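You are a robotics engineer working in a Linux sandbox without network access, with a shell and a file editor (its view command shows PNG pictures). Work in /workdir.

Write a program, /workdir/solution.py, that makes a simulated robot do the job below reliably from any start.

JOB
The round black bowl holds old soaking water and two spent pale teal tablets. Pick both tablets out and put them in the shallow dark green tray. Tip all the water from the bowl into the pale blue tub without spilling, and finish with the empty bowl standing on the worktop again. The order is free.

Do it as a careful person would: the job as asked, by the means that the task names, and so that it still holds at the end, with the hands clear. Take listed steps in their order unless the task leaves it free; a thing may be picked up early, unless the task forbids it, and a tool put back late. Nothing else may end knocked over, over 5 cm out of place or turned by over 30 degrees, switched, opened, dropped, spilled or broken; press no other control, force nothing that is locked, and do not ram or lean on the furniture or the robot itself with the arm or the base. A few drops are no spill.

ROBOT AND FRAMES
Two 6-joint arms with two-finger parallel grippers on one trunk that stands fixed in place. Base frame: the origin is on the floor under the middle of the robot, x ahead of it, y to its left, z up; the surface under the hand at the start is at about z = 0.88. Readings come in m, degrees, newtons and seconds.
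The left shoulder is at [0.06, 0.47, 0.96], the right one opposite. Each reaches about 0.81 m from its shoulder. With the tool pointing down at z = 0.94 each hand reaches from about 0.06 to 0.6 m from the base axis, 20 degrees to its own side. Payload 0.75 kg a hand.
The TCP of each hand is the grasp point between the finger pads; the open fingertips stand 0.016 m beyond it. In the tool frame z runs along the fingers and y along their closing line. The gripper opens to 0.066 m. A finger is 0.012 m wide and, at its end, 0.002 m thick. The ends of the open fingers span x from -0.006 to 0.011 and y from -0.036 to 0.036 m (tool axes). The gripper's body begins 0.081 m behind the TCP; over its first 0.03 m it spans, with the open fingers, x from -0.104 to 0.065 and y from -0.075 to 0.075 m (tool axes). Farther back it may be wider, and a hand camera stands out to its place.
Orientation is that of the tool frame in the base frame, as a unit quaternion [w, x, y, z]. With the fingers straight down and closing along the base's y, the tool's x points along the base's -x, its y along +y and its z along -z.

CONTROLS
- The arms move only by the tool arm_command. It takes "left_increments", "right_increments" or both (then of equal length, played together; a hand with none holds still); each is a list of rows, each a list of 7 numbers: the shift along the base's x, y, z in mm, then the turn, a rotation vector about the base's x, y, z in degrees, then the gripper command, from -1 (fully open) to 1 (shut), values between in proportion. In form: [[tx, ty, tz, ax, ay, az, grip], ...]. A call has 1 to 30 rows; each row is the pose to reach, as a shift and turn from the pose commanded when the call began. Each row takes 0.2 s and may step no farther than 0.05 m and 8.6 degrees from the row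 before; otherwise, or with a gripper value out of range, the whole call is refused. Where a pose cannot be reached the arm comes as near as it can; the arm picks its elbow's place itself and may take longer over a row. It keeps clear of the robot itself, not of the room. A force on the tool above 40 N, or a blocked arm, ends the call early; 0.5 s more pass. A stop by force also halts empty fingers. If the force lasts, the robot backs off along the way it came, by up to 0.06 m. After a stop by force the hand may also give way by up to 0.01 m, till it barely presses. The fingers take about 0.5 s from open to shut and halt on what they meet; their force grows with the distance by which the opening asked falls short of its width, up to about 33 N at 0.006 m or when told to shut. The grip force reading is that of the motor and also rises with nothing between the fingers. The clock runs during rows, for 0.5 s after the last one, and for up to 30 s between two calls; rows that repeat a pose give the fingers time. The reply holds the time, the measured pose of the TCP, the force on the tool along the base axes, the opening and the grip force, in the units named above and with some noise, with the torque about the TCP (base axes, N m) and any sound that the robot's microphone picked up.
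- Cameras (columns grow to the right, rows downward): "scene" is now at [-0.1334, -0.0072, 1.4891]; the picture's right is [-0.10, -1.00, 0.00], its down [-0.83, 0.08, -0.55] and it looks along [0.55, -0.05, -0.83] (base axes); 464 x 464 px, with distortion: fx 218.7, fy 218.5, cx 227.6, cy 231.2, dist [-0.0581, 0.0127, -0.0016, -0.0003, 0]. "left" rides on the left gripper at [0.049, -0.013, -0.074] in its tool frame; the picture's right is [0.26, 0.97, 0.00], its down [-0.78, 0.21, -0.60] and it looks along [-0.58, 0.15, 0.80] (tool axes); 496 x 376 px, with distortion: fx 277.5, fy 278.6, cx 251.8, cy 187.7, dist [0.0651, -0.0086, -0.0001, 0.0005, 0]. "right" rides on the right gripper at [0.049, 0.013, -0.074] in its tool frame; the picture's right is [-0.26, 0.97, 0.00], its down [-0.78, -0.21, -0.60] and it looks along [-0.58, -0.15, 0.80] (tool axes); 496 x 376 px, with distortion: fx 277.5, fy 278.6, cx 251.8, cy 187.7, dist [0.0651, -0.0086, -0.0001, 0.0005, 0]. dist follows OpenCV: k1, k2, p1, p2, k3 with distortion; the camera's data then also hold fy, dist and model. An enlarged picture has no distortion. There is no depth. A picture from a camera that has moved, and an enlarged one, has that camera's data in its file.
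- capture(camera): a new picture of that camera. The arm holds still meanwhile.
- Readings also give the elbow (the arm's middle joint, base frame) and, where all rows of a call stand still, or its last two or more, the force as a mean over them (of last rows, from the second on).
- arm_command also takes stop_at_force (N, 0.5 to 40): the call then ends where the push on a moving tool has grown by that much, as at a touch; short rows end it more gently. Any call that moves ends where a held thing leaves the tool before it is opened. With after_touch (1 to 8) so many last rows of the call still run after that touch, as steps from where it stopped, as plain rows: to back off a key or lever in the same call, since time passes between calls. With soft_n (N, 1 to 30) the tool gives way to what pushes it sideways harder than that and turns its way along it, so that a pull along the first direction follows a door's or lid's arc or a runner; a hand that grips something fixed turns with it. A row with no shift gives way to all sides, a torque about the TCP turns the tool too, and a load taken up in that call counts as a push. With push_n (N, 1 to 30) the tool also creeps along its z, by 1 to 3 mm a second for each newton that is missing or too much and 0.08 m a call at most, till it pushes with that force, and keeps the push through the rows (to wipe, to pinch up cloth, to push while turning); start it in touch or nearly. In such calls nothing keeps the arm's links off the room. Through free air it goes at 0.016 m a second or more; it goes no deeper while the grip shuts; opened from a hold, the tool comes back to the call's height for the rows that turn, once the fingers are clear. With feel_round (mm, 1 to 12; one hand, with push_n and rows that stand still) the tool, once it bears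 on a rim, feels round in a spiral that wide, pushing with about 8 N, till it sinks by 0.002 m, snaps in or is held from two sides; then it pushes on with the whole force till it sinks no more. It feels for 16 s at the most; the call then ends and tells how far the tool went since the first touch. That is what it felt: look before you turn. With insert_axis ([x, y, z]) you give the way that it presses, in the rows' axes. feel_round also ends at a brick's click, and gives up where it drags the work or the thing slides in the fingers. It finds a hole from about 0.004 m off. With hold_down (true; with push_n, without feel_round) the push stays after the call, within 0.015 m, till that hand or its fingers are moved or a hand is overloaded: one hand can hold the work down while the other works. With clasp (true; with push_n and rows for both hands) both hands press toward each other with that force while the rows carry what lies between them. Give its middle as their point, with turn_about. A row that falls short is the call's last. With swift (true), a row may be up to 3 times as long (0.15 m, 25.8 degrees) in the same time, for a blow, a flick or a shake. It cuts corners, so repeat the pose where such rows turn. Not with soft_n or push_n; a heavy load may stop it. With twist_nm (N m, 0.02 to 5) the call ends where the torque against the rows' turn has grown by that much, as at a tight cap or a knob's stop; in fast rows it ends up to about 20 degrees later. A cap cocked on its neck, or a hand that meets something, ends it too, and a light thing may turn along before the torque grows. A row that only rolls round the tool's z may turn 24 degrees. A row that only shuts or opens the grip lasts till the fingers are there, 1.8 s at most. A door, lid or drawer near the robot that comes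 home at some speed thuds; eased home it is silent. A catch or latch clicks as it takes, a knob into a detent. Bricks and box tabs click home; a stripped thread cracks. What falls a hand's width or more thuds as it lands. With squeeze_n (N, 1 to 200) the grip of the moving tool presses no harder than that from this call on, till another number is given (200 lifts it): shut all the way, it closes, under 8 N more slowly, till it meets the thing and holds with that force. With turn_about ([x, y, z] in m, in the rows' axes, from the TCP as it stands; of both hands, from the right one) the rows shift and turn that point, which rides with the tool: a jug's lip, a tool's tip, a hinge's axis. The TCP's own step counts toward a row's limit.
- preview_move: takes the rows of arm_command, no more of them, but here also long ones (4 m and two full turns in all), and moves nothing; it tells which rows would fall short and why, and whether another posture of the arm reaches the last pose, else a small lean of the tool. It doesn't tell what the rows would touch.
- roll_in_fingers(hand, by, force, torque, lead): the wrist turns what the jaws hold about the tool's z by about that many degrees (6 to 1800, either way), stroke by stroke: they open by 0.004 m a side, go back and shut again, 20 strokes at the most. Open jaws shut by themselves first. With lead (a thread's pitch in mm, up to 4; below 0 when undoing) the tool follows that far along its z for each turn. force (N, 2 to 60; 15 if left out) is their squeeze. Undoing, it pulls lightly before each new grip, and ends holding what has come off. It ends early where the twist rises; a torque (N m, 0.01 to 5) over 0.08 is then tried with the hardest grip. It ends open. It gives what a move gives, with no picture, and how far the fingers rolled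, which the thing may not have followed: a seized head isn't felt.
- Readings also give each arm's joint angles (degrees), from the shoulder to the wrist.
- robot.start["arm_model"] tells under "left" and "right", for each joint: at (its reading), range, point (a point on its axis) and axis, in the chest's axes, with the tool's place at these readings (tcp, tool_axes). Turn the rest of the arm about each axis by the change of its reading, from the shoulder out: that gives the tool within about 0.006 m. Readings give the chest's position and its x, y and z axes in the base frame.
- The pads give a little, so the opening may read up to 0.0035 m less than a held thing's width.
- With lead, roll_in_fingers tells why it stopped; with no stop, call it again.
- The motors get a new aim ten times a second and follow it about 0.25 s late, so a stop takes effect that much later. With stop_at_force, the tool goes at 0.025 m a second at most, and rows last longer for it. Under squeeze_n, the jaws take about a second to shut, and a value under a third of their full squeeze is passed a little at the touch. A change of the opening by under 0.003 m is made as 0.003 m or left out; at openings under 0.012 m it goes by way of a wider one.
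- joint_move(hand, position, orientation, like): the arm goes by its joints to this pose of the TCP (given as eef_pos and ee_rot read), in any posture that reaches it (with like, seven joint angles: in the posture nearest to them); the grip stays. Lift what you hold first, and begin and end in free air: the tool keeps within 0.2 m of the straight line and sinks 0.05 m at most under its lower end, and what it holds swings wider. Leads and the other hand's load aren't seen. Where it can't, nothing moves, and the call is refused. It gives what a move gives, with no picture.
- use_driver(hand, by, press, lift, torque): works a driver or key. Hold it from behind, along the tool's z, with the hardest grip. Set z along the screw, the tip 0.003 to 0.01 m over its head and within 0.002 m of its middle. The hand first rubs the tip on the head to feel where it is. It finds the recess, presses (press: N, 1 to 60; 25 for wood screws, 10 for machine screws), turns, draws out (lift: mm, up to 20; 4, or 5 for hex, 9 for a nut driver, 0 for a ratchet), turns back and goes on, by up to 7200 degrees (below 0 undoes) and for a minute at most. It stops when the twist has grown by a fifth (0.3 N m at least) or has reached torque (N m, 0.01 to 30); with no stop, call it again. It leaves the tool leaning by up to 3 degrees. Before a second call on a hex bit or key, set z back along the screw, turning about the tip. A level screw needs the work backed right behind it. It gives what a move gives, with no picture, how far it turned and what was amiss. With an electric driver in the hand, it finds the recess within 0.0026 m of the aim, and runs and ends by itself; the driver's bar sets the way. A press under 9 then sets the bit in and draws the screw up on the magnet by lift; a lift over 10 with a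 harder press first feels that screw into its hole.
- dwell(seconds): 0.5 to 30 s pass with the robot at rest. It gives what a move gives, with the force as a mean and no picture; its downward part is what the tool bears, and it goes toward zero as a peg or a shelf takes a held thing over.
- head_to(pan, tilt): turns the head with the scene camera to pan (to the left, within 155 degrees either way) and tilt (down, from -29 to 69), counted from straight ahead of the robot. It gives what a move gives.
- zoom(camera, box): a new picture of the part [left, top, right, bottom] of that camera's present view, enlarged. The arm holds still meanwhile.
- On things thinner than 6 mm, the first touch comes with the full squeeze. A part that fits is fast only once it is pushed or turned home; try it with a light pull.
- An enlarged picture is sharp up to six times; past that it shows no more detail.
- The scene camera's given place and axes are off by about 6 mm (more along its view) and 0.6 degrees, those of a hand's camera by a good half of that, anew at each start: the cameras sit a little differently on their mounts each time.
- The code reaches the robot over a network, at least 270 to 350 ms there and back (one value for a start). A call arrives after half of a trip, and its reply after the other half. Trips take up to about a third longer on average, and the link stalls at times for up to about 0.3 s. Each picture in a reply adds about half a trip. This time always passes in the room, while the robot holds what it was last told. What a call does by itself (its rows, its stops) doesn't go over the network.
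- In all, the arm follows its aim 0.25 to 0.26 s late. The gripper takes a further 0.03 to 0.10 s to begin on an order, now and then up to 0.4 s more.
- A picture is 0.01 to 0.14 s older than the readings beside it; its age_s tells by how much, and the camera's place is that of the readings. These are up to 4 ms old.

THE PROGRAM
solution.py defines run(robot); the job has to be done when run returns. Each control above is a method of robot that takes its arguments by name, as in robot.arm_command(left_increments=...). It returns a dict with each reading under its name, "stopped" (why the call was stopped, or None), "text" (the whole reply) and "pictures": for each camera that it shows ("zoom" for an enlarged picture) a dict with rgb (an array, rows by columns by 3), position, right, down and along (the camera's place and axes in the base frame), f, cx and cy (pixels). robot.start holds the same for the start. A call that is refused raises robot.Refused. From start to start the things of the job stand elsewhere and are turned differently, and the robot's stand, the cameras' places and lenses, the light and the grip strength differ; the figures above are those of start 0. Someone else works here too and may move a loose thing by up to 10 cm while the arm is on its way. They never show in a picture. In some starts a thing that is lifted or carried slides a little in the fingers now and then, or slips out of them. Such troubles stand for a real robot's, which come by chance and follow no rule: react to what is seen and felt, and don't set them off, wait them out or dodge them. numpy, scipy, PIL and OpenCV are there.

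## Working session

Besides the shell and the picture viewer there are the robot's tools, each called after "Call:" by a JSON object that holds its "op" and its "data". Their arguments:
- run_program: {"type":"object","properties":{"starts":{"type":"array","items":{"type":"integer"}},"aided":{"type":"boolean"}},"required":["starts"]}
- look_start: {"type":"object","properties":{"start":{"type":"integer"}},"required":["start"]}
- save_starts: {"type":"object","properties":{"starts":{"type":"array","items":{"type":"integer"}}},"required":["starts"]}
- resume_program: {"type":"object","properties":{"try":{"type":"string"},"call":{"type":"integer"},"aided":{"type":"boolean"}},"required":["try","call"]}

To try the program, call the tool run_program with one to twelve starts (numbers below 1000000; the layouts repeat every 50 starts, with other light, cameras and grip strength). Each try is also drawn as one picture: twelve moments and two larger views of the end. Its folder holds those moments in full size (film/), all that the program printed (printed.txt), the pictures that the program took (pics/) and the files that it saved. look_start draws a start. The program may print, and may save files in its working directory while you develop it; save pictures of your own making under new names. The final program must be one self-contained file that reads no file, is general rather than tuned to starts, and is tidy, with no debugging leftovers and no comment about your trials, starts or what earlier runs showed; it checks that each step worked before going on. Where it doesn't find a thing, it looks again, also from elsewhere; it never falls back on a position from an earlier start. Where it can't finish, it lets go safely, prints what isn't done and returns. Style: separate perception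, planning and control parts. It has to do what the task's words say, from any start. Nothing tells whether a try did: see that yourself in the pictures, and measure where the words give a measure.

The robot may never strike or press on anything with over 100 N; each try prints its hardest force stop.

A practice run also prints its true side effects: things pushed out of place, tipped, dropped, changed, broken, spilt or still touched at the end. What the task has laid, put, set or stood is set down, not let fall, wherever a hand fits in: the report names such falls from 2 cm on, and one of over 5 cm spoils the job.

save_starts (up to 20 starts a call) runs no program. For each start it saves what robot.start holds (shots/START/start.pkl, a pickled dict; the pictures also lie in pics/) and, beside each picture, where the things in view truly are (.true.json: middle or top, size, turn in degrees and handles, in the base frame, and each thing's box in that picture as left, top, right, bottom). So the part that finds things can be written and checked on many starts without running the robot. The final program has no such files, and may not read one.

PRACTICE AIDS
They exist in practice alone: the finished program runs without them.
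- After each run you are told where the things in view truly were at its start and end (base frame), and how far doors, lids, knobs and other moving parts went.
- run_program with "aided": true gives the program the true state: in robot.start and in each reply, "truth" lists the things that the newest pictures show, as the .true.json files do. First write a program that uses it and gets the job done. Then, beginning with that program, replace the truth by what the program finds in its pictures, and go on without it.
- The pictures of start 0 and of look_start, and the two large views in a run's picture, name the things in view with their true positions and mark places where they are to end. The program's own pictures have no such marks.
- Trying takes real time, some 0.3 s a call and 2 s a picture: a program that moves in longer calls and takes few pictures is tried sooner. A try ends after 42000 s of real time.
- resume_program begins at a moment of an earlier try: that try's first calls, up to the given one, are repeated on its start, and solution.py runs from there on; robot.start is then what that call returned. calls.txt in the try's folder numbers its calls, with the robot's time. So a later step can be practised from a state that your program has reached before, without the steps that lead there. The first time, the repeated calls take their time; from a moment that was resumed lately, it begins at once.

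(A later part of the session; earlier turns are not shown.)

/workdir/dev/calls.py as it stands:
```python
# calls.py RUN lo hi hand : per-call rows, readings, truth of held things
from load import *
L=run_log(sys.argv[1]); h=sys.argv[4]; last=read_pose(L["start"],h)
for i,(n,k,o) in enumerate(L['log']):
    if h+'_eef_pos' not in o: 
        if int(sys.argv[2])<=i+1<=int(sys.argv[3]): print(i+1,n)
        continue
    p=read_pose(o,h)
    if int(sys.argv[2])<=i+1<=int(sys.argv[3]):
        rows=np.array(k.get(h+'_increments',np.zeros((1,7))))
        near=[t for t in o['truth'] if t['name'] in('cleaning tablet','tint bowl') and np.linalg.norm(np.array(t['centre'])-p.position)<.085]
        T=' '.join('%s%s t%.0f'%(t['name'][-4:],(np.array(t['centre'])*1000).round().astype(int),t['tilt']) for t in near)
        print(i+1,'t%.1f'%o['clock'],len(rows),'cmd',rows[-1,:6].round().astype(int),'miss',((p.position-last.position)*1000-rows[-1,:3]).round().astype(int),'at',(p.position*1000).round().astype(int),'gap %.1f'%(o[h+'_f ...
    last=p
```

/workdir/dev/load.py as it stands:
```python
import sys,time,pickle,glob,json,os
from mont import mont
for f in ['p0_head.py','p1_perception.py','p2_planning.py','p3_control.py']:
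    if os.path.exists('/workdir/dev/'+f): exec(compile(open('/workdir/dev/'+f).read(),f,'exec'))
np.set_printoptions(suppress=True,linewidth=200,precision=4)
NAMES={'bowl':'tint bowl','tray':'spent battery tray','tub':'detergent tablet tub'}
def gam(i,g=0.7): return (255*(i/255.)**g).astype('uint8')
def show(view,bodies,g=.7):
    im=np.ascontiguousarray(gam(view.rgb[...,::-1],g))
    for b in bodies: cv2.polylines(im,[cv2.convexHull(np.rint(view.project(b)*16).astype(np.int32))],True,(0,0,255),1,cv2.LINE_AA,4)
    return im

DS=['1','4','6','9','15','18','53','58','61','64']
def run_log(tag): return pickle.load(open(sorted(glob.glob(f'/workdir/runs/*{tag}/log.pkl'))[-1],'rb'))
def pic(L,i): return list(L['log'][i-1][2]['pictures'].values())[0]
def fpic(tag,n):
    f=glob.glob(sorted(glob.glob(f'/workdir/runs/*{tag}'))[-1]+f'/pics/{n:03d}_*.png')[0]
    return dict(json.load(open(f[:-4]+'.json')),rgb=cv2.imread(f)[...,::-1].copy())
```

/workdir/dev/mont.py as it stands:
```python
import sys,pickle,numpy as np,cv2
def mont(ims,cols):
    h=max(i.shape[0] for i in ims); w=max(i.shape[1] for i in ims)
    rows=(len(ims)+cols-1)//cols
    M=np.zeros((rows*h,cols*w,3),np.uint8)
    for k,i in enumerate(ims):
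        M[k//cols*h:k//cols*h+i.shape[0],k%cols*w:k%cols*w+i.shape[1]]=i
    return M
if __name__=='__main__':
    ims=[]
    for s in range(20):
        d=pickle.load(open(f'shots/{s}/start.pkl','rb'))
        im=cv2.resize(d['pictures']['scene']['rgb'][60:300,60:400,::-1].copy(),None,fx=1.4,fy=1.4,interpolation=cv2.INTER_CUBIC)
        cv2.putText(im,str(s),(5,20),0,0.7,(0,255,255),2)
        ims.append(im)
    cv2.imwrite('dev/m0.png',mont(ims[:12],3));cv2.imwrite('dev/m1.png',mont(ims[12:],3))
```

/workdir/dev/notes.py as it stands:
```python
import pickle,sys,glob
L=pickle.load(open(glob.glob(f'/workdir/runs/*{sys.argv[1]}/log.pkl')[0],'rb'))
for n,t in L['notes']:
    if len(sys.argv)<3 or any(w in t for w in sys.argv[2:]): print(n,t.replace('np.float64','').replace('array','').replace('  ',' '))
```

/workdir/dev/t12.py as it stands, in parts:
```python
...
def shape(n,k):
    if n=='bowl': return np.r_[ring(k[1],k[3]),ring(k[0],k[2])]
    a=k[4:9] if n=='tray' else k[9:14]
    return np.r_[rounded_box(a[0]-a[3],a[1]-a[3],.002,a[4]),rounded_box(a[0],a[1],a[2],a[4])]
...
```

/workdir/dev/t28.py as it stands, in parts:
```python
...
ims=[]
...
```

Call:
{"op": "run_program", "data": {"starts": [54,60,11,12,13,14], "aided": true}}

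```text
start 54: the program ran to its end; ended at 457 s after 273 calls; force stops 0; side effects: none; picture: runs/029_start54/film.png
truly, at the start (base frame, m): cleaning tablet middle [0.382, 0.163, 0.888], turned -155.0 degrees; spent battery tray middle [0.639, 0.063, 0.895], turned 175.0 degrees; cleaning tablet middle [0.41, 0.177, 0.888], turned -155.0 degrees; tint bowl middle [0.396, 0.17, 0.91], turned -155.0 degrees; detergent tablet tub middle [0.489, -0.125, 0.897], turned -136.0 degrees; brush cup middle [0.498, -0.58, 0.928], turned 0.0 degrees; powder brush middle [0.47, -0.7, 0.888], turned 0.0 degrees; powder brush middle [0.47, -0.735, 0.888], turned 0.0 degrees; comb middle [0.633, -0.5, 0.883], turned -90.0 degrees; heated hair brush switch middle [0.648, -0.321, 0.916], slid to -0.0 (shut 0.0, open 0.013)
truly, at the end (base frame, m): cleaning tablet middle [0.642, 0.058, 0.887], turned 140.0 degrees; spent battery tray middle [0.632, 0.068, 0.895], turned 173.0 degrees; cleaning tablet middle [0.622, 0.089, 0.887], turned 167.0 degrees; tint bowl middle [0.406, 0.03, 0.91], turned -136.0 degrees; detergent tablet tub middle [0.489, -0.125, 0.897], turned -137.0 degrees; brush cup middle [0.498, -0.58, 0.928], turned 0.0 degrees; powder brush middle [0.47, -0.7, 0.888], turned 0.0 degrees; powder brush middle [0.47, -0.735, 0.888], turned 0.0 degrees; nail lamp start button middle [0.643, 0.365, 0.968], slid to -0.0 (shut 0.0, open 0.003); nail polish cap middle [0.646, 0.565, 0.936], turned -63.0 degrees; comb middle [0.633, -0.5, 0.883], turned -90.0 degrees
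truly, parts that move: heated hair brush switch slides from 0 (shut) to 13 (open) mm: -0 at the start, -0 to -0 on the way, -0 at the end; nail lamp start button slides from 0 (shut) to 3 (open) mm: -0 at the start, -0 to -0 on the way, -0 at the end; powder compact lid turns from 0 (shut) to 125 (open) degrees: -0 at the start, -0 to -0 on the way, -0 at the end; make-up mirror switch slides from 0 (shut) to 13 (open) mm: 0 at the start, 0 to 0 on the way, 0 at the end; left vanity bench cupboard door turns from 0 (shut) to 94 (open) degrees: 0 at the start, 0 to 0 on the way, 0 at the end; make-up mirror head turns from 0 (shut) to 30 (open) degrees: 0 at the start, 0 to 0 on the way, 0 at the end; brush washer start button slides from 0 (shut) to 3 (open) mm: -0 at the start, -0 to -0 on the way, -0 at the end; felt bit turns from 0 (shut) to 360 (open) degrees: -0 at the start, -0 to -0 on the way, -0 at the end
Done.

start 60: the program ran to its end; ended at 512 s after 283 calls; force stops 0; side effects: none; picture: runs/029_start60/film.png
truly, at the start (base frame, m): cleaning tablet middle [0.371, 0.111, 0.888], turned 163.0 degrees; spent battery tray middle [0.561, 0.107, 0.895], turned -112.0 degrees; cleaning tablet middle [0.401, 0.101, 0.888], turned 163.0 degrees; tint bowl middle [0.386, 0.106, 0.91], turned 163.0 degrees; detergent tablet tub middle [0.457, -0.15, 0.897], turned -141.0 degrees; brush cup middle [0.448, -0.53, 0.928], turned 0.0 degrees; powder brush middle [0.42, -0.65, 0.888], turned 0.0 degrees; powder brush middle [0.42, -0.685, 0.888], turned 0.0 degrees; press-on nail holder middle [0.578, 0.28, 0.894], turned -90.0 degrees; comb middle [0.583, -0.45, 0.883], turned -90.0 degrees; press-on nail holder middle [0.633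, 0.28, 0.894], turned -90.0 degrees
truly, at the end (base frame, m): cleaning tablet middle [0.593, 0.112, 0.887], turned -170.0 degrees; spent battery tray middle [0.561, 0.107, 0.895], turned -112.0 degrees; cleaning tablet middle [0.556, 0.1, 0.887], turned 134.0 degrees; tint bowl middle [0.376, 0.103, 0.91], turned 161.0 degrees; detergent tablet tub middle [0.457, -0.15, 0.897], turned -141.0 degrees; brush cup middle [0.448, -0.53, 0.928], turned 0.0 degrees; powder brush middle [0.42, -0.65, 0.888], turned 0.0 degrees; nail lamp start button middle [0.593, 0.415, 0.968], slid to -0.0 (shut 0.0, open 0.003); powder brush middle [0.42, -0.685, 0.888], turned 0.0 degrees; comb middle [0.583, -0.45, 0.883], turned -90.0 degrees; nail polish cap middle [0.596, 0.615, 0.936], turned -63.0 degrees; nail lamp middle [0.623, 0.46, 0.922], turned -90.0 degrees; nail polish bottle middle [0.596, 0.615, 0.905], turned -63.0 degrees; nail polish cap middle [0.608, 0.66, 0.936], turned -72.0 degrees; press-on nail holder middle [0.578, 0.28, 0.894], turned -90.0 degrees; nail polish cap middle [0.596, 0.705, 0.936], turned -81.0 degrees
truly, parts that move: nail lamp start button slides from 0 (shut) to 3 (open) mm: -0 at the start, -0 to -0 on the way, -0 at the end; heated hair brush switch slides from 0 (shut) to 13 (open) mm: -0 at the start, -0 to -0 on the way, -0 at the end; powder compact lid turns from 0 (shut) to 125 (open) degrees: -0 at the start, -0 to -0 on the way, -0 at the end; make-up mirror switch slides from 0 (shut) to 13 (open) mm: 0 at the start, 0 to 0 on the way, 0 at the end; brush washer start button slides from 0 (shut) to 3 (open) mm: -0 at the start, -0 to -0 on the way, -0 at the end; make-up mirror head turns from 0 (shut) to 30 (open) degrees: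 0 at the start, 0 to 0 on the way, 0 at the end; felt bit turns from 0 (shut) to 360 (open) degrees: -0 at the start, -0 to -0 on the way, -0 at the end; scrub disc turns from 0 (shut) to 360 (open) degrees: -0 at the start, -0 to -0 on the way, -0 at the end
Setback: the tub is out of reach
Done.

start 11: the program ran to its end; ended at 345 s after 209 calls; force stops 0; side effects: none; picture: runs/029_start11/film.png
truly, at the start (base frame, m): cleaning tablet middle [0.279, 0.159, 0.888], turned 164.0 degrees; spent battery tray middle [0.53, 0.083, 0.895], turned -89.0 degrees; cleaning tablet middle [0.309, 0.149, 0.888], turned 164.0 degrees; tint bowl middle [0.294, 0.154, 0.91], turned 164.0 degrees; detergent tablet tub middle [0.324, -0.125, 0.897], turned 155.0 degrees; brush cup middle [0.398, -0.58, 0.928], turned 0.0 degrees; nail lamp start button middle [0.543, 0.365, 0.968], slid to -0.0 (shut 0.0, open 0.003); press-on nail holder middle [0.528, 0.23, 0.894], turned -90.0 degrees; powder brush middle [0.37, -0.7, 0.888], turned 0.0 degrees; comb middle [0.533, -0.5, 0.883], turned -90.0 degrees; nail lamp middle [0.573, 0.41, 0.922], turned -90.0 degrees; powder brush middle [0.37, -0.735, 0.888], turned 0.0 degrees; press-on nail holder middle [0.583, 0.23, 0.894], turned -90.0 degrees; nail polish cap middle [0.546, 0.565, 0.936], turned -63.0 degrees; wig stand middle [0.728, -0.4, 1.048], turned -90.0 degrees; heat mat middle [0.548, -0.23, 0.881], turned -90.0 degrees
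truly, at the end (base frame, m): cleaning tablet middle [0.537, 0.07, 0.887], turned 114.0 degrees; spent battery tray middle [0.528, 0.086, 0.895], turned -89.0 degrees; cleaning tablet middle [0.508, 0.094, 0.887], turned 175.0 degrees; tint bowl middle [0.288, 0.146, 0.91], turned 163.0 degrees; detergent tablet tub middle [0.324, -0.125, 0.897], turned 155.0 degrees; brush cup middle [0.398, -0.58, 0.928], turned 0.0 degrees; nail lamp start button middle [0.543, 0.365, 0.968], slid to -0.0 (shut 0.0, open 0.003); nail polish cap middle [0.546, 0.565, 0.936], turned -63.0 degrees; powder brush middle [0.37, -0.7, 0.888], turned 0.0 degrees; comb middle [0.533, -0.5, 0.883], turned -90.0 degrees; nail polish cap middle [0.558, 0.61, 0.936], turned -72.0 degrees; nail lamp middle [0.573, 0.41, 0.922], turned -90.0 degrees; nail polish bottle middle [0.546, 0.565, 0.905], turned -63.0 degrees; powder brush middle [0.37, -0.735, 0.888], turned 0.0 degrees; nail polish cap middle [0.546, 0.655, 0.936], turned -81.0 degrees; nail polish bottle middle [0.558, 0.61, 0.905], turned -72.0 degrees
truly, parts that move: nail lamp start button slides from 0 (shut) to 3 (open) mm: -0 at the start, -0 to -0 on the way, -0 at the end; heated hair brush switch slides from 0 (shut) to 13 (open) mm: -0 at the start, -0 to -0 on the way, -0 at the end; wax warmer dial turns from 0 (shut) to 240 (open) degrees: 0 at the start, 0 to 0 on the way, 0 at the end; powder compact lid turns from 0 (shut) to 125 (open) degrees: -0 at the start, -0 to -0 on the way, -0 at the end; make-up mirror switch slides from 0 (shut) to 13 (open) mm: 0 at the start, 0 to 0 on the way, 0 at the end; left vanity bench cupboard door turns from 0 (shut) to 94 (open) degrees: 0 at the start, 0 to 0 on the way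, 0 at the end; brush washer start button slides from 0 (shut) to 3 (open) mm: -0 at the start, -0 to -0 on the way, -0 at the end; make-up mirror head turns from 0 (shut) to 30 (open) degrees: 0 at the start, 0 to 0 on the way, 0 at the end
Done.

start 12: the program ran to its end; ended at 340 s after 203 calls; force stops 0; side effects: none; picture: runs/029_start12/film.png
truly, at the start (base frame, m): cleaning tablet middle [0.335, 0.119, 0.888], turned -87.0 degrees; spent battery tray middle [0.51, 0.037, 0.895], turned -133.0 degrees; cleaning tablet middle [0.333, 0.151, 0.888], turned -87.0 degrees; tint bowl middle [0.334, 0.135, 0.91], turned -87.0 degrees; detergent tablet tub middle [0.382, -0.146, 0.897], turned -63.0 degrees; brush cup middle [0.398, -0.58, 0.928], turned 0.0 degrees; powder brush middle [0.37, -0.7, 0.888], turned 0.0 degrees; comb middle [0.533, -0.5, 0.883], turned -90.0 degrees; powder brush middle [0.37, -0.735, 0.888], turned 0.0 degrees; press-on nail holder middle [0.528, 0.23, 0.894], turned -90.0 degrees; nail lamp start button middle [0.543, 0.365, 0.968], slid to -0.0 (shut 0.0, open 0.003); press-on nail holder middle [0.583, 0.23, 0.894], turned -90.0 degrees; wig stand middle [0.728, -0.4, 1.048], turned -90.0 degrees; heat mat middle [0.548, -0.23, 0.881], turned -90.0 degrees; heated hair brush middle [0.548, -0.23, 0.901], turned -90.0 degrees
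truly, at the end (base frame, m): cleaning tablet middle [0.502, 0.034, 0.887], turned -58.0 degrees; spent battery tray middle [0.509, 0.038, 0.895], turned -133.0 degrees; cleaning tablet middle [0.539, 0.03, 0.887], turned -18.0 degrees; tint bowl middle [0.339, 0.14, 0.91], turned -88.0 degrees; detergent tablet tub middle [0.382, -0.146, 0.897], turned -63.0 degrees; brush cup middle [0.398, -0.58, 0.928], turned 0.0 degrees; nail lamp start button middle [0.543, 0.365, 0.968], slid to -0.0 (shut 0.0, open 0.003); nail polish cap middle [0.546, 0.565, 0.936], turned -63.0 degrees; powder brush middle [0.37, -0.7, 0.888], turned 0.0 degrees; comb middle [0.533, -0.5, 0.883], turned -90.0 degrees; nail polish cap middle [0.558, 0.61, 0.936], turned -72.0 degrees; nail polish bottle middle [0.546, 0.565, 0.905], turned -63.0 degrees; nail lamp middle [0.573, 0.41, 0.922], turned -90.0 degrees; powder brush middle [0.37, -0.735, 0.888], turned 0.0 degrees; nail polish cap middle [0.546, 0.655, 0.936], turned -81.0 degrees; nail polish bottle middle [0.558, 0.61, 0.905], turned -72.0 degrees
truly, parts that move: nail lamp start button slides from 0 (shut) to 3 (open) mm: -0 at the start, -0 to -0 on the way, -0 at the end; heated hair brush switch slides from 0 (shut) to 13 (open) mm: -0 at the start, -0 to -0 on the way, -0 at the end; wax warmer dial turns from 0 (shut) to 240 (open) degrees: 0 at the start, 0 to 0 on the way, 0 at the end; powder compact lid turns from 0 (shut) to 125 (open) degrees: -0 at the start, -0 to -0 on the way, -0 at the end; make-up mirror head turns from 0 (shut) to 30 (open) degrees: 0 at the start, 0 to 0 on the way, 0 at the end; scrub disc turns from 0 (shut) to 360 (open) degrees: -0 at the start, -0 to -0 on the way, -0 at the end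; felt bit turns from 0 (shut) to 360 (open) degrees: -0 at the start, -0 to -0 on the way, -0 at the end; brush washer start button slides from 0 (shut) to 3 (open) mm: -0 at the start, -0 to -0 on the way, -0 at the end
Done.

start 13: the program ran to its end; ended at 441 s after 261 calls; force stops 0; side effects: none; picture: runs/029_start13/film.png
truly, at the start (base frame, m): cleaning tablet middle [0.314, 0.068, 0.888], turned 113.0 degrees; spent battery tray middle [0.519, 0.074, 0.895], turned -112.0 degrees; cleaning tablet middle [0.326, 0.038, 0.888], turned 113.0 degrees; tint bowl middle [0.32, 0.053, 0.91], turned 113.0 degrees; detergent tablet tub middle [0.366, -0.19, 0.897], turned -152.0 degrees; heated hair brush middle [0.548, -0.23, 0.901], turned -90.0 degrees; press-on nail holder middle [0.528, 0.23, 0.894], turned -90.0 degrees; heat mat middle [0.548, -0.23, 0.881], turned -90.0 degrees; nail lamp start button middle [0.543, 0.365, 0.968], slid to -0.0 (shut 0.0, open 0.003); heated hair brush switch middle [0.548, -0.321, 0.916], slid to -0.0 (shut 0.0, open 0.013); press-on nail holder middle [0.583, 0.23, 0.894], turned -90.0 degrees
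truly, at the end (base frame, m): cleaning tablet middle [0.505, 0.08, 0.887], turned 147.0 degrees; spent battery tray middle [0.519, 0.074, 0.895], turned -111.0 degrees; cleaning tablet middle [0.53, 0.056, 0.887], turned 128.0 degrees; tint bowl middle [0.331, 0.051, 0.91], turned 116.0 degrees; detergent tablet tub middle [0.366, -0.19, 0.897], turned -152.0 degrees; brush cup middle [0.398, -0.58, 0.928], turned 0.0 degrees; nail lamp start button middle [0.543, 0.365, 0.968], slid to -0.0 (shut 0.0, open 0.003); nail polish cap middle [0.546, 0.565, 0.936], turned -63.0 degrees; powder brush middle [0.37, -0.7, 0.888], turned 0.0 degrees; comb middle [0.533, -0.5, 0.883], turned -90.0 degrees; nail polish cap middle [0.558, 0.61, 0.936], turned -72.0 degrees; heated hair brush switch middle [0.548, -0.321, 0.916], slid to -0.0 (shut 0.0, open 0.013); nail lamp middle [0.573, 0.41, 0.922], turned -90.0 degrees; nail polish bottle middle [0.546, 0.565, 0.905], turned -63.0 degrees; powder brush middle [0.37, -0.735, 0.888], turned 0.0 degrees; nail polish cap middle [0.546, 0.655, 0.936], turned -81.0 degrees
truly, parts that move: nail lamp start button slides from 0 (shut) to 3 (open) mm: -0 at the start, -0 to -0 on the way, -0 at the end; heated hair brush switch slides from 0 (shut) to 13 (open) mm: -0 at the start, -0 to -0 on the way, -0 at the end; wax warmer dial turns from 0 (shut) to 240 (open) degrees: 0 at the start, 0 to 0 on the way, 0 at the end; powder compact lid turns from 0 (shut) to 125 (open) degrees: -0 at the start, -0 to -0 on the way, -0 at the end; brush washer start button slides from 0 (shut) to 3 (open) mm: -0 at the start, -0 to -0 on the way, -0 at the end; make-up mirror head turns from 0 (shut) to 30 (open) degrees: 0 at the start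, 0 to 0 on the way, 0 at the end; make-up mirror switch slides from 0 (shut) to 13 (open) mm: 0 at the start, 0 to 0 on the way, 0 at the end; felt bit turns from 0 (shut) to 360 (open) degrees: -0 at the start, -0 to -0 on the way, -0 at the end
Setback: the right arm was stopped: stopped in row 4 (right hand): the held thing left the tool; the commanded pose is now the measured one
Done.

start 14: the program ran to its end; ended at 492 s after 301 calls; force stops 0; side effects: none; picture: runs/029_start14/film.png
truly, at the start (base frame, m): cleaning tablet middle [0.322, 0.103, 0.888], turned 171.0 degrees; spent battery tray middle [0.504, -0.052, 0.895], turned -5.0 degrees; cleaning tablet middle [0.354, 0.099, 0.888], turned 171.0 degrees; tint bowl middle [0.338, 0.101, 0.91], turned 171.0 degrees; detergent tablet tub middle [0.329, -0.157, 0.897], turned 170.0 degrees; brush cup middle [0.398, -0.63, 0.928], turned 0.0 degrees; nail lamp start button middle [0.543, 0.315, 0.968], slid to -0.0 (shut 0.0, open 0.003); press-on nail holder middle [0.528, 0.18, 0.894], turned -90.0 degrees; heated hair brush switch middle [0.548, -0.371, 0.916], slid to -0.0 (shut 0.0, open 0.013); comb middle [0.533, -0.55, 0.883], turned -90.0 degrees; press-on nail holder middle [0.583, 0.18, 0.894], turned -90.0 degrees; powder brush middle [0.37, -0.75, 0.888], turned 0.0 degrees; nail lamp middle [0.573, 0.36, 0.922], turned -90.0 degrees; heated hair brush middle [0.548, -0.28, 0.901], turned -90.0 degrees; heat mat middle [0.548, -0.28, 0.881], turned -90.0 degrees; powder brush middle [0.37, -0.785, 0.888], turned 0.0 degrees
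truly, at the end (base frame, m): cleaning tablet middle [0.488, -0.037, 0.887], turned 135.0 degrees; spent battery tray middle [0.503, -0.052, 0.895], turned -4.0 degrees; cleaning tablet middle [0.519, -0.062, 0.887], turned 147.0 degrees; tint bowl middle [0.324, 0.096, 0.91], turned 156.0 degrees; detergent tablet tub middle [0.329, -0.157, 0.897], turned 170.0 degrees; brush cup middle [0.398, -0.63, 0.928], turned 0.0 degrees; nail polish cap middle [0.546, 0.515, 0.936], turned -63.0 degrees; nail polish cap middle [0.558, 0.56, 0.936], turned -72.0 degrees; heated hair brush switch middle [0.548, -0.371, 0.916], slid to -0.0 (shut 0.0, open 0.013); nail polish cap middle [0.546, 0.605, 0.936], turned -81.0 degrees; nail polish bottle middle [0.546, 0.515, 0.905], turned -63.0 degrees; comb middle [0.533, -0.55, 0.883], turned -90.0 degrees; nail polish bottle middle [0.558, 0.56, 0.905], turned -72.0 degrees; powder brush middle [0.37, -0.75, 0.888], turned 0.0 degrees; nail lamp middle [0.573, 0.36, 0.922], turned -90.0 degrees; nail polish bottle middle [0.546, 0.605, 0.905], turned -81.0 degrees
truly, parts that move: nail lamp start button slides from 0 (shut) to 3 (open) mm: -0 at the start, -0 to -0 on the way, -0 at the end; heated hair brush switch slides from 0 (shut) to 13 (open) mm: -0 at the start, -0 to -0 on the way, -0 at the end; wax warmer dial turns from 0 (shut) to 240 (open) degrees: 0 at the start, 0 to 0 on the way, 0 at the end; powder compact lid turns from 0 (shut) to 125 (open) degrees: -0 at the start, -0 to -0 on the way, -0 at the end; make-up mirror switch slides from 0 (shut) to 13 (open) mm: 0 at the start, 0 to 0 on the way, 0 at the end; brush washer start button slides from 0 (shut) to 3 (open) mm: -0 at the start, -0 to -0 on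 the way, -0 at the end; felt bit turns from 0 (shut) to 360 (open) degrees: -0 at the start, -0 to -0 on the way, -0 at the end; scrub disc turns from 0 (shut) to 360 (open) degrees: -0 at the start, -0 to -0 on the way, -0 at the end
Setback: the tray is not where it was
Done.
```

```bash
cd /workdir/dev; cat t28.py; cat > t57.py <<'E'
# t57.py RUN.. : the bowl after the pinch, after settling, and tipped over the tub
from load import *
from mont import mont
rows=[]
for tag in sys.argv[1:]:
    L=run_log(tag); G=L['log']; ims=[]
    for i,(n,k,o) in enumerate(G):
        if n=='dwell' and k['seconds']>10: 
            for j in (i-1,i+1):
                r=G[j][2]['pictures']['zoom']['rgb']; h=r.shape[0]; r=r[h//8:h-h//8,h//8:h-h//8]
                im=cv2.resize((255*(r[...,::-1]/255.)**.7).astype('uint8'),(236,236),interpolation=cv2.INTER_AREA); cv2.putText(im,'%s %d'%(tag[4:],j+1),(4,14),0,.5,(0,255,255),1); ims.append(im)
    rows+=ims
cv2.imwrite('v2.png',mont(rows,8))
E
python t57.py 029_start54 029_start60 029_start11 029_start12 029_start13 029_start14;  python t28.py 029_start54 029_start60 029_start11 029_start12 029_start13 029_start14
```

```text
from load import *
ims=[]
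for tag in sys.argv[1:]:
    L=run_log(tag); z=[i+1 for i,(n,k,o) in enumerate(L['log']) if n=='zoom']
    w=lambda i:L['log'][i-1][1]['box'][2]-L['log'][i-1][1]['box'][0]
    wide=[i for i in z if w(i)>170]
    a,b=View(pic(L,wide[0])).balance(MIDDLE),View(pic(L,wide[-1])).balance(MIDDLE)
    T={t['name']:t for t in L['start']['truth']}; c=np.array(T[NAMES['tub']]['centre'])
    G=Grid(.0008,c[:2]-.18,c[:2]+.18).at(WORKTOP)
    A,B=[v.from_above(v.brightness,G)[::-1,::-1] for v in (a,b)]
    d=B/(A+.05); d=d-cv2.GaussianBlur(d,(0,0),8)
    ims+=[np.dstack([np.clip(B*150,0,255)]*3).astype('uint8'),np.dstack([np.clip(128+d*700,0,255)]*3).astype('uint8')]
cv2.imwrite('v.png',mont(ims[::2]+ims[1::2],len(ims)//2))
```

View /workdir/dev/v2.png

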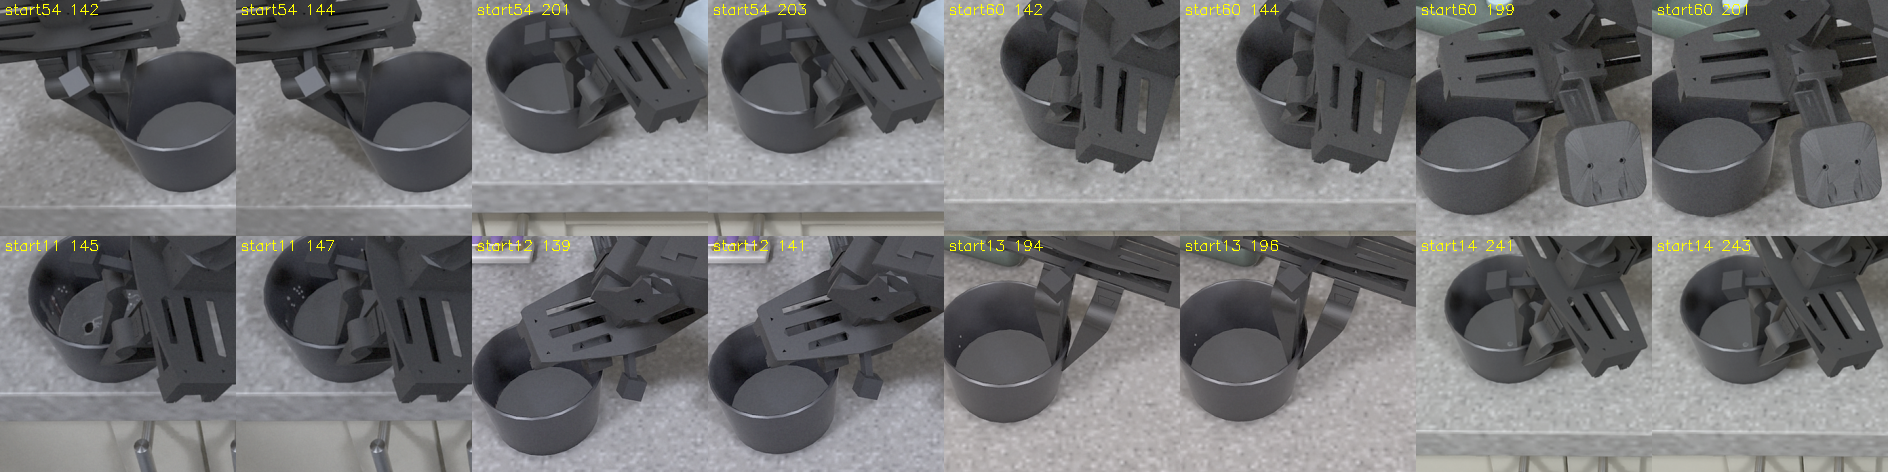

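View /workdir/dev/v.png

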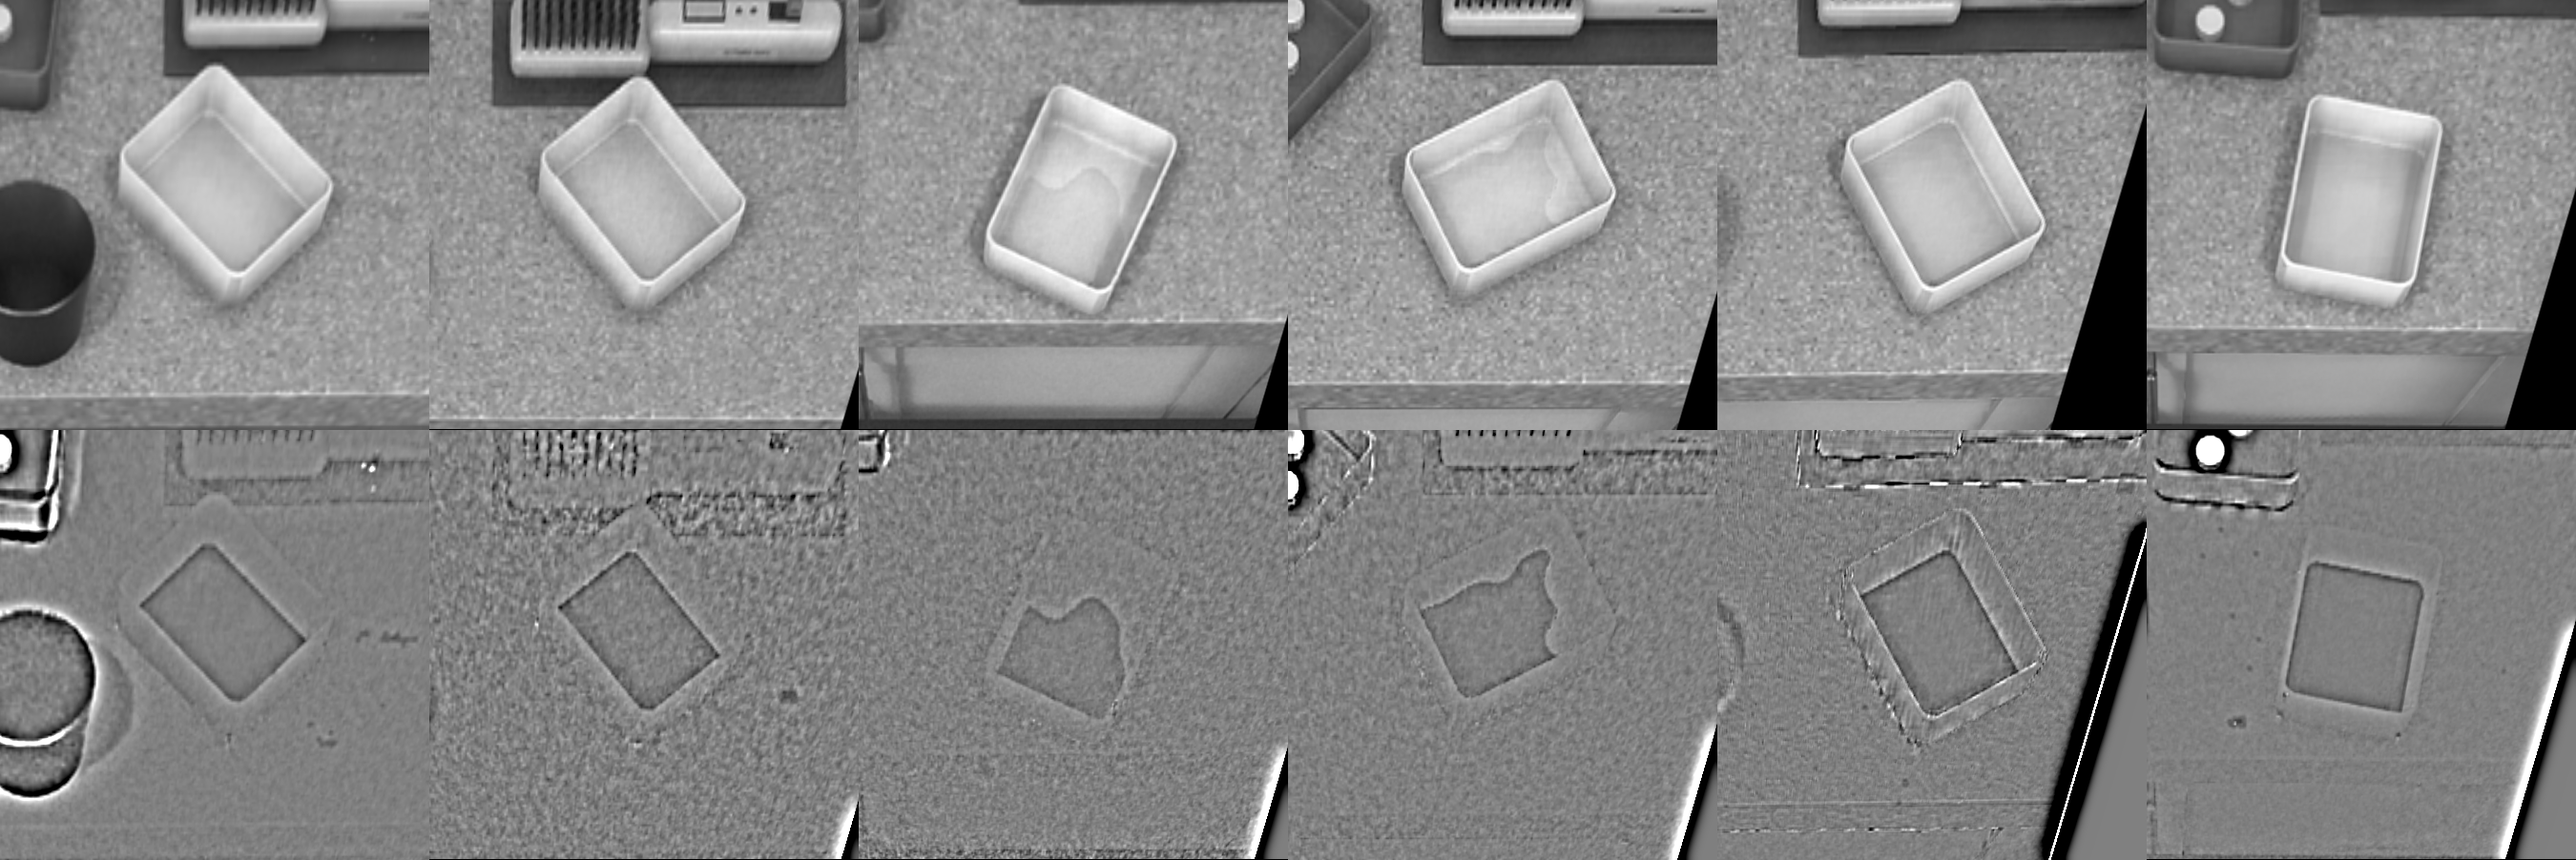

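```bash
cd /workdir/dev; python notes.py 029_start60 | awk '$1>=120 && $1<=215' | grep -v -e set_gap -e locate | cut -c1-150 | head -40; echo; python notes.py 029_start14 | grep -B12 -A3 -m1 TROUBLE | cut -c1-190;  python tr.py 029_start14 | tr '|' '\n' | grep tray | tr '\n' '|'; echo; python notes.py 029_start13 | grep -B3 -A12 -m1 TROUBLE | cut -c1-150; python tr.py 029_start13 30 130 | cut -c1-1500
```

```text
120 look right [-5.5 8.6 1.1 -3.7 -2.  5.9] off [ 0.5 -0.1 0.1 -0.7 -0.1 -6.6 -2.6 7.3 -0.9] rest [ 0.4 -0.4 0. -0. -0.1 -0.1] mount [-1.4 -0.8 0.8] 0
120 find_vessel bowl bowl(0.3727 0.1106 y-0 s0.89)
120 find_tablets []
125 look right [-5.8 8.3 -0.3 -1.1 -4.  6.1] off [ 0.5 -0.1 0.1 -0.7 -0.1 -6.6 -2.6 7.3 -0.9] rest [ 0.4 -0.4 0. -0. -0.1 -0.1] mount [-1.4 -0.8 0.8] 
126 find_vessel bowl bowl(0.3733 0.1105 y-0 s0.58)
126 has_left bowl False
126 find_vessel tray None
126 has_left tray False
126 find_vessel tub None
126 has_left tub False
126 anything_moved False
136 lower right miss [ 1. -0.3 0.3] F 3.9 P[0.3259 0.1073 0.9289] yaw-86 lean-30 margin 0.0359
144 take_bowl P[0.3727 0.1106 0.88 ] yaw-1 lean-0
144 pour TROUBLE the tub is out of reach
149 find_vessel tray None
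149 has_left tray False
149 find_vessel tub None
149 has_left tub False
149 anything_moved False
158 lower right miss [ 1.1 1.9 14.4] F 12.4 P[0.3212 0.1088 0.9289] yaw-86 lean-30 margin 0.0345
165 stand_bowl None
169 find_vessel bowl bowl(0.3718 0.1125 y0 s1.00)
170 range_error [-0.   0.   0.0001]
171 find_vessel bowl bowl(0.3706 0.1116 y0 s0.98)
171 find_vessel tray tray(0.5552 0.1127 y68 s1.00)
171 find_vessel tub tub(0.4507 -0.1426 y39 s1.00)
174 survey None
175 find_tablets [tablet(0.5489 0.1058 y0 s1.00) tablet(0.5841 0.1168 y0 s0.89)]
175 move_tablets None
178 look right [-6.6 8.2 -2.8 1.2 -4.7 5.7] off [ 0.3 0.2 -0.4 -0.8 -0.1 -6.9 -6.2 7.4 -1.3] rest [-1. -0. -0.7 0.1 -0.3 -0.1] mount [-1.4 -0.8 0.8] 0
178 find_vessel bowl bowl(0.3715 0.1105 y0 s0.84)
178 find_tablets []
183 look right [-6.2 7.4 -0.6 -1.6 -2.8 6.5] off [ 0.2 0.3 -0.5 -0.8 -0.1 -6.9 -7.  6.8 -1.4] rest [-0.4 -0.9 -0.2 0.2 -0.2 -0.1] mount [-1.4 -0.8 0.8
184 find_vessel bowl bowl(0.3709 0.1113 y0 s0.93)
184 find_vessel tray None
184 has_left tray False
184 find_vessel tub None
184 has_left tub False
184 anything_moved False
193 lower right miss [ 0.1 -1.1 -1.3] F 2.7 P[0.3825 0.0646 0.9307] yaw-164 lean-20 margin 0.0136

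34 lower left miss [0.6 0.2 2.1] F 11.6 P[0.3469 0.1047 0.9015] yaw-10 lean14 margin 0.0739
35 set_gap left 0.0 -> 0.0223
37 pick_tablet True
55 locate False
55 look left [ 1.6 13.9 -2.6 -0.2 3.  0.9] off [ 0.5 -0.2 -0.2 -3.3 1.7 1.2 4.8 9.6 0.5] rest [-1.3 -0.4 0.9 -0.1 0.1 0.1] mount [-7.2 0.7 6.6] 0.6449
55 find_vessel tray None
56 find_vessel bowl bowl(0.3263 0.1068 y-0 s0.99)
56 find_vessel tray tray(0.5055 -0.0472 y85 s0.63)
56 has_left tray False
56 find_vessel tub tub(0.3206 -0.1489 y170 s1.00)
56 anything_moved False
56 has_left tray True
56 place_tablet TROUBLE the tray is not where it was
56 move_tablets TROUBLE the tray is not where it was
87 lower left miss [ 1.3 -0.9 3.2] F 10.8 P[0.3472 0.252 0.8969] yaw-0 lean45 margin 0.0388
88 set_gap left 0.035 -> 0.0343
1 arm_ tab(322 103 888) tab(354 99 888) tray(504 -52 895) bowl(338 101 910) tub(329 -157 897) |
136 set_gap right 0.013 -> 0.0129
137 set_gap right 0.0097 -> 0.0101
138 set_gap right 0.0064 -> 0.0059
139 set_gap TROUBLE the right arm was stopped: stopped in row 4 (right hand): the held thing left the tool; the commanded pose is now the measured one
139 take_bowl TROUBLE the right arm was stopped: stopped in row 4 (right hand): the held thing left the tool; the commanded pose is now the measured o
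144 find_vessel tray None
144 has_left tray False
144 find_vessel tub tub(0.3598 -0.1867 y29 s0.96)
144 anything_moved False
158 lower right miss [ 0.3 -0.1 -4.3] F 12.4 P[0.2994 0.0118 0.9307] yaw-23 lean-20 margin 0.0554
159 set_gap right 0.0064 -> 0.0062
160 set_gap right 0.0097 -> 0.0101
161 set_gap right 0.013 -> 0.0132
162 set_gap right 0.026 -> 0.026
164 stand_bowl None
168 find_vessel bowl bowl(0.3185 0.0535 y0 s1.00)
33 arm_ tab(312 67 889 t1) tab(328 39 888) bowl(323 54 910) | 34 arm_ tab(315 61 951 t1) | 35 arm_ tab(321 59 960 t1) | 36 arm_ tab(340 62 959 t3) | 37 arm_ tab(353 65 958 t4) | 38 arm_ tab(369 68 957 t6) | 39 arm_ tab(386 68 963 t9) | 40 arm_ tab(400 70 958 t11) | 41 arm_ tab(410 69 948 t12) | 42 arm_ tab(416 71 928 t13) | 43 arm_ tab(430 74 923 t14) | 44 arm_ tab(445 76 929 t16) | 45 arm_ tab(463 75 928 t18) | 46 arm_ tab(478 77 928 t20) | 47 arm_ tab(493 79 929 t22) | 48 arm_ tab(502 79 930 t23) | 50 arm_ tab(505 79 926 t24) | 51 arm_ tab(504 81 917 t23) | 52 arm_ tab(505 80 911 t24) | 53 arm_ tab(503 81 904 t23) | 54 arm_ tab(503 80 901 t23) | 55 arm_ tab(504 80 896 t23) | 56 arm_ tab(505 80 887) | 81 arm_ tab(329 37 888) bowl(324 52 910) | 82 arm_ bowl(327 53 910) | 83 arm_ tab(319 55 931 t1) bowl(323 59 910) | 84 arm_ tab(324 52 955 t2) | 85 arm_ tab(333 52 965 t3) | 86 arm_ tab(346 53 972 t4) | 87 arm_ tab(364 53 960 t5) | 88 arm_ tab(380 52 961 t6) | 89 arm_ tab(395 53 959 t7) | 90 arm_ tab(409 51 956 t8) | 91 arm_ tab(415 52 945 t8) | 92 arm_ tab(427 54 926 t9) | 93 arm_ tab(441 54 926 t10) | 94 arm_ tab(459 54 930 t11) | 95 arm_ tab(474 53 931 t12) | 96 arm_ tab(491 53 931 t14) | 97 arm_ tab(506 53 930 t15) | 98 arm_ tab(522 55 930 t16) | 99 arm_ tab(530 54 931 t17) | 102 arm_ tab(533 54 929 t17) | 103 arm_ tab(532 56 921 t16) | 104 arm_ tab(531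 57 913 t16) | 105 arm_ tab(533 56 905 t16) | 106 arm_ tab(532 57 900 t16) | 107 arm_ tab(531 55 898 t17) | 108 arm_ tab(53Exception ignored on flushing sys.stdout:
BrokenPipeError: [Errno 32] Broken pipe
```

```bash
cd /workdir/dev; python calls.py 029_start13 134 160 right | cut -c1-170; echo; python calls.py 029_start60 136 165 right | cut -c1-150; cat rp.py
```

```text
134 t219.8 2 cmd [ 0  1 -3  0  0  0] miss [ 0 -1  1] at [302  22 941] gap 26.0 F [-4 -6  3] bowl[323  59 910] t0  
135 t221.1 2 cmd [ 1  1 -3  0  0  0] miss [0 0 0] at [302  23 938] gap 26.0 F [-3 -6  2] bowl[323  59 910] t0  
136 t223.0 4 cmd [0 0 0 0 0 0] miss [ 0  1 -1] at [302  24 937] gap 12.9 F [ -9 -14  -2] bowl[323  59 910] t0  
137 t224.7 4 cmd [0 0 0 0 0 0] miss [ 1  1 -1] at [302  25 936] gap 10.1 F [5 7 5] bowl[323  59 910] t0  
138 t226.3 4 cmd [0 0 0 0 0 0] miss [-1 -1 -1] at [302  24 935] gap 5.9 F [-1 -2  3] bowl[323  57 910] t0  
139 t228.5 4 cmd [0 0 0 0 0 0] miss [-1 -1  0] at [301  23 935] gap 3.1 F [-10 -15  -4] bowl[322  57 914] t4 stopped in row 4 (right hand): the held thing left 
140 t231.1 8 cmd [-2  0 80  0  0  1] miss [  2   1 -10] at [ 300   24 1006] gap 3.1 F [ -8 -10 -10] bowl[323  59 983] t4  
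141 t232.3 2 cmd [-2 -1 10  1  0  0] miss [ 2  1 -9] at [ 300   24 1006] gap 3.1 F [ 4  5 -7] bowl[323  59 984] t4  
142 t233.6 2 cmd [-2 -1  9  1  0  0] miss [0 1 1] at [ 299   24 1016] gap 3.1 F [ 8 12 -2] bowl[321  59 994] t5  
143 t235.1 3 cmd [ 3 -6 -1  0 -1  0] miss [-1  0  2] at [ 301   19 1018] gap 3.1 F [18 24  5] bowl[323  54 995] t5  
144 zoom
145 t237.6 5 cmd [  2   0 -38   0   0  -1] miss [ 0 -1  3] at [303  17 983] gap 3.1 F [14 21  4] bowl[325  52 961] t5  
146 t238.9 2 cmd [ 0  1 -8  0  0  0] miss [ 0 -2  2] at [303  17 977] gap 3.1 F [14 18  3] bowl[326  52 956] t5  
147 t240.3 2 cmd [ 0  2 -8  0  1  0] miss [-1  0  7] at [301  19 976] gap 3.1 F [4 7 0] bowl[323  54 955] t6  
148 t241.5 2 cmd [ 2  0 -8 -1  0  0] miss [-1 -1  7] at [302  18 975] gap 3.1 F [ -9 -12  -2] bowl[324  53 954] t6  
149 t242.8 2 cmd [ 1  1 -8 -1  0  0] miss [1 0 1] at [304  19 968] gap 3.1 F [ -7 -11  -2] bowl[326  53 947] t5  
150 t244.0 2 cmd [-1  0 -8  0  0  0] miss [0 0 2] at [304  19 962] gap 3.1 F [2 4 5] bowl[326  53 941] t5  
151 t245.3 2 cmd [ 0  0 -8  0  0  0] miss [1 0 1] at [304  19 955] gap 3.1 F [3 4 5] bowl[326  53 934] t5  
152 t246.7 2 cmd [ 0  0 -6  0  0  0] miss [-1 -1 -5] at [303  18 944] gap 3.1 F [4 7 4] bowl[324  53 923] t5  
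153 t247.9 2 cmd [ 1  1 -3  0  0  0] miss [-1 -1  0] at [303  18 941] gap 3.1 F [-12 -15  -4] bowl[324  53 919] t5  
154 t249.2 2 cmd [ 1  1 -3  0  0  0] miss [-1 -1  1] at [303  18 939] gap 3.1 F [ -8 -10   0] bowl[324  53 917] t5  
155 t250.4 2 cmd [ 1  1 -3  0  0  0] miss [1 2 2] at [305  21 938] gap 3.1 F [3 3 4] bowl[327  56 917] t6  
156 t251.7 2 cmd [-1 -2 -3 -1  0  0] miss [1 1 1] at [305  20 936] gap 3.1 F [0 2 3] bowl[326  54 915] t5  
157 t253.0 2 cmd [-1 -1 -3  0  0  0] miss [1 0 2] at [305  19 935] gap 3.1 F [-2 -3  2] bowl[326  53 914] t6  
158 t254.3 2 cmd [-1  0 -3  0  0  0] miss [0 0 3] at [304  18 935] gap 3.1 F [ 8 10 12] bowl[325  53 914] t6  
159 t255.9 4 cmd [0 0 0 0 0 0] miss [-1  0 -2] at [304  18 933] gap 6.2 F [0 2 4] bowl[327  51 910] t0  
160 t257.6 4 cmd [0 0 0 0 0 0] miss [ 0 -1 -2] at [303  18 931] gap 10.1 F [-1 -2  3] bowl[327  51 910] t0  

136 t223.8 2 cmd [-2 -1 -3  0  0  0] miss [ 1  0 -2] at [333  99 930] gap 26.1 F [2 3 4] bowl[378 106 910] t0  
137 t225.7 4 cmd [0 0 0 0 0 0] miss [-1  0  0] at [332  99 929] gap 13.3 F [-3 -7  1] bowl[377 105 910] t0  
138 t227.4 4 cmd [0 0 0 0 0 0] miss [ 0 -1 -1] at [332  99 929] gap 10.1 F [2 1 4] bowl[376 105 910] t0  
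139 t229.6 4 cmd [0 0 0 0 0 0] miss [0 0 0] at [332  99 928] gap 5.9 F [-2 -5  1] bowl[375 100 910] t0  
140 t231.2 4 cmd [0 0 0 0 0 0] miss [0 0 0] at [332  99 928] gap 3.9 F [0 1 4] bowl[376  99 911] t1  
141 t237.7 4 cmd [0 0 0 0 0 0] miss [0 0 0] at [332  99 928] gap 4.3 F [1 2 3] bowl[376  99 911] t1  
142 zoom
143 t254.2 1 cmd [0 0 0 0 0 0] miss [0 0 0] at [332  99 928] gap 4.3 F [ 0 -1  4] bowl[376  99 911] t1  
144 zoom
145 t257.4 8 cmd [ 0  0 76  0  0  0] miss [  0   1 -18] at [332 100 986] gap 2.3 F [-5 -9 -8] bowl[378 102 952] t2  
146 t258.9 3 cmd [ 0 -1 18  1 -1  0] miss [ 2  2 -9] at [334 101 995] gap 2.3 F [ 3  4 -8] bowl[381 103 962] t1  
147 t260.4 2 cmd [-2 -2  9  1  0  0] miss [0 2 0] at [ 332  101 1004] gap 2.3 F [15 29  3] bowl[379 104 971] t0  
148 t262.0 3 cmd [-5  0  0  0  0  0] miss [ 0 -1  0] at [ 327  100 1005] gap 2.3 F [14 29  5] bowl[374 103 971] t0  
149 zoom
150 t264.5 5 cmd [  0   1 -35   0   0   0] miss [ 0 -2  5] at [327  99 974] gap 2.3 F [ 8 15 -2] bowl[374 102 941] t1  
151 t265.9 2 cmd [ 0  2 -8  0  0  0] miss [ 0 -1  8] at [327  99 974] gap 2.3 F [ 3  6 -1] bowl[374 103 941] t1  
152 t267.1 2 cmd [ 0  1 -8  0  0  0] miss [-2  0 10] at [325 101 976] gap 2.3 F [ -8 -15  -3] bowl[372 105 942] t1  
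153 t268.4 2 cmd [ 2  0 -8 -1  0  0] miss [-1  1  5] at [326 101 973] gap 2.3 F [ -7 -14  -1] bowl[373 105 940] t1  
154 t269.8 2 cmd [ 1 -1 -8 -1  0  0] miss [0 0 2] at [328 101 967] gap 2.3 F [-2 -6  0] bowl[375 104 933] t1  
155 t271.1 2 cmd [ 0  0 -8  0  0  0] miss [1 0 2] at [328 100 960] gap 2.3 F [2 2 5] bowl[375 104 927] t1  
156 t272.3 2 cmd [-1  0 -8  0  0  0] miss [ 0 -1 -1] at [328 100 951] gap 2.3 F [3 4 5] bowl[375 103 917] t0  
157 t273.6 2 cmd [ 0  1 -8  0  0  0] miss [0 0 1] at [328 101 944] gap 2.3 F [2 3 5] bowl[375 104 910] t0  
158 t274.9 2 cmd [ 0  0 -6  0  0  0] miss [1 2 6] at [328 102 944] gap 2.3 F [ 6 13 12] bowl[375 106 911] t1  
159 t276.9 4 cmd [0 0 0 0 0 0] miss [-1 -2 -4] at [327 101 939] gap 6.6 F [2 2 5] bowl[375 107 910] t0  
160 t278.6 4 cmd [0 0 0 0 0 0] miss [ 0  0 -1] at [327 100 938] gap 9.4 F [-2 -7  2] bowl[375 107 910] t0  
161 t280.3 4 cmd [0 0 0 0 0 0] miss [ 0  0 -2] at [328 100 936] gap 13.3 F [3 4 5] bowl[375 107 910] t0  
162 t282.3 4 cmd [0 0 0 0 0 0] miss [-1 -1 -1] at [327 100 935] gap 26.1 F [-3 -8  1] bowl[375 107 910] t0  
163 t284.5 6 cmd [ 0  0 53  0  0  0] miss [  0   1 -15] at [327 101 973] gap 26.1 F [ -5 -10  -8] bowl[375 107 910] t0  
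164 t286.0 3 cmd [ 0 -1 15  1 -1  0] miss [ -1   1 -12] at [326 101 977] gap 26.1 F [ 2  2 -7] bowl[375 107 910] t0  
165 t287.3 2 cmd [ 1 -1 12  1 -1  0] miss [-1  1  0] at [326 101 989] gap 26.1 F [ 9 19  0]   
# rp.py: replay a run with the CURRENT perception on hooks; own(tag,n) replays with the run's own code
import sys,pickle,glob,numpy as np,io,contextlib,types
def own(tag,N,hook=None):
    d=sorted(glob.glob(f'/workdir/runs/*{tag}'))[-1]; L=pickle.load(open(d+'/log.pkl','rb'))
    m=types.ModuleType('old'); sys.modules['old']=m; G=m.__dict__
    exec(compile(open(d+'/solution.py').read(),'old','exec'),G)
    class End(BaseException): pass
    class R:
        class Refused(Exception): pass
        start=L['start']; i=0
        def __getattr__(s,n):
            def f(**k):
                if s.i>=min(N,len(L['log'])) or L['log'][s.i][0]!=n: raise End
                s.i+=1; return L['log'][s.i-1][2]
            return f
    G['LOG']=G['Logged'](R()); J=G['Job'](G['LOG']); G['J']=J
    if hook: hook(G)
    try:
        with contextlib.redirect_stdout(io.StringIO()): J.do()
    except End: pass
    return J,G,L
```

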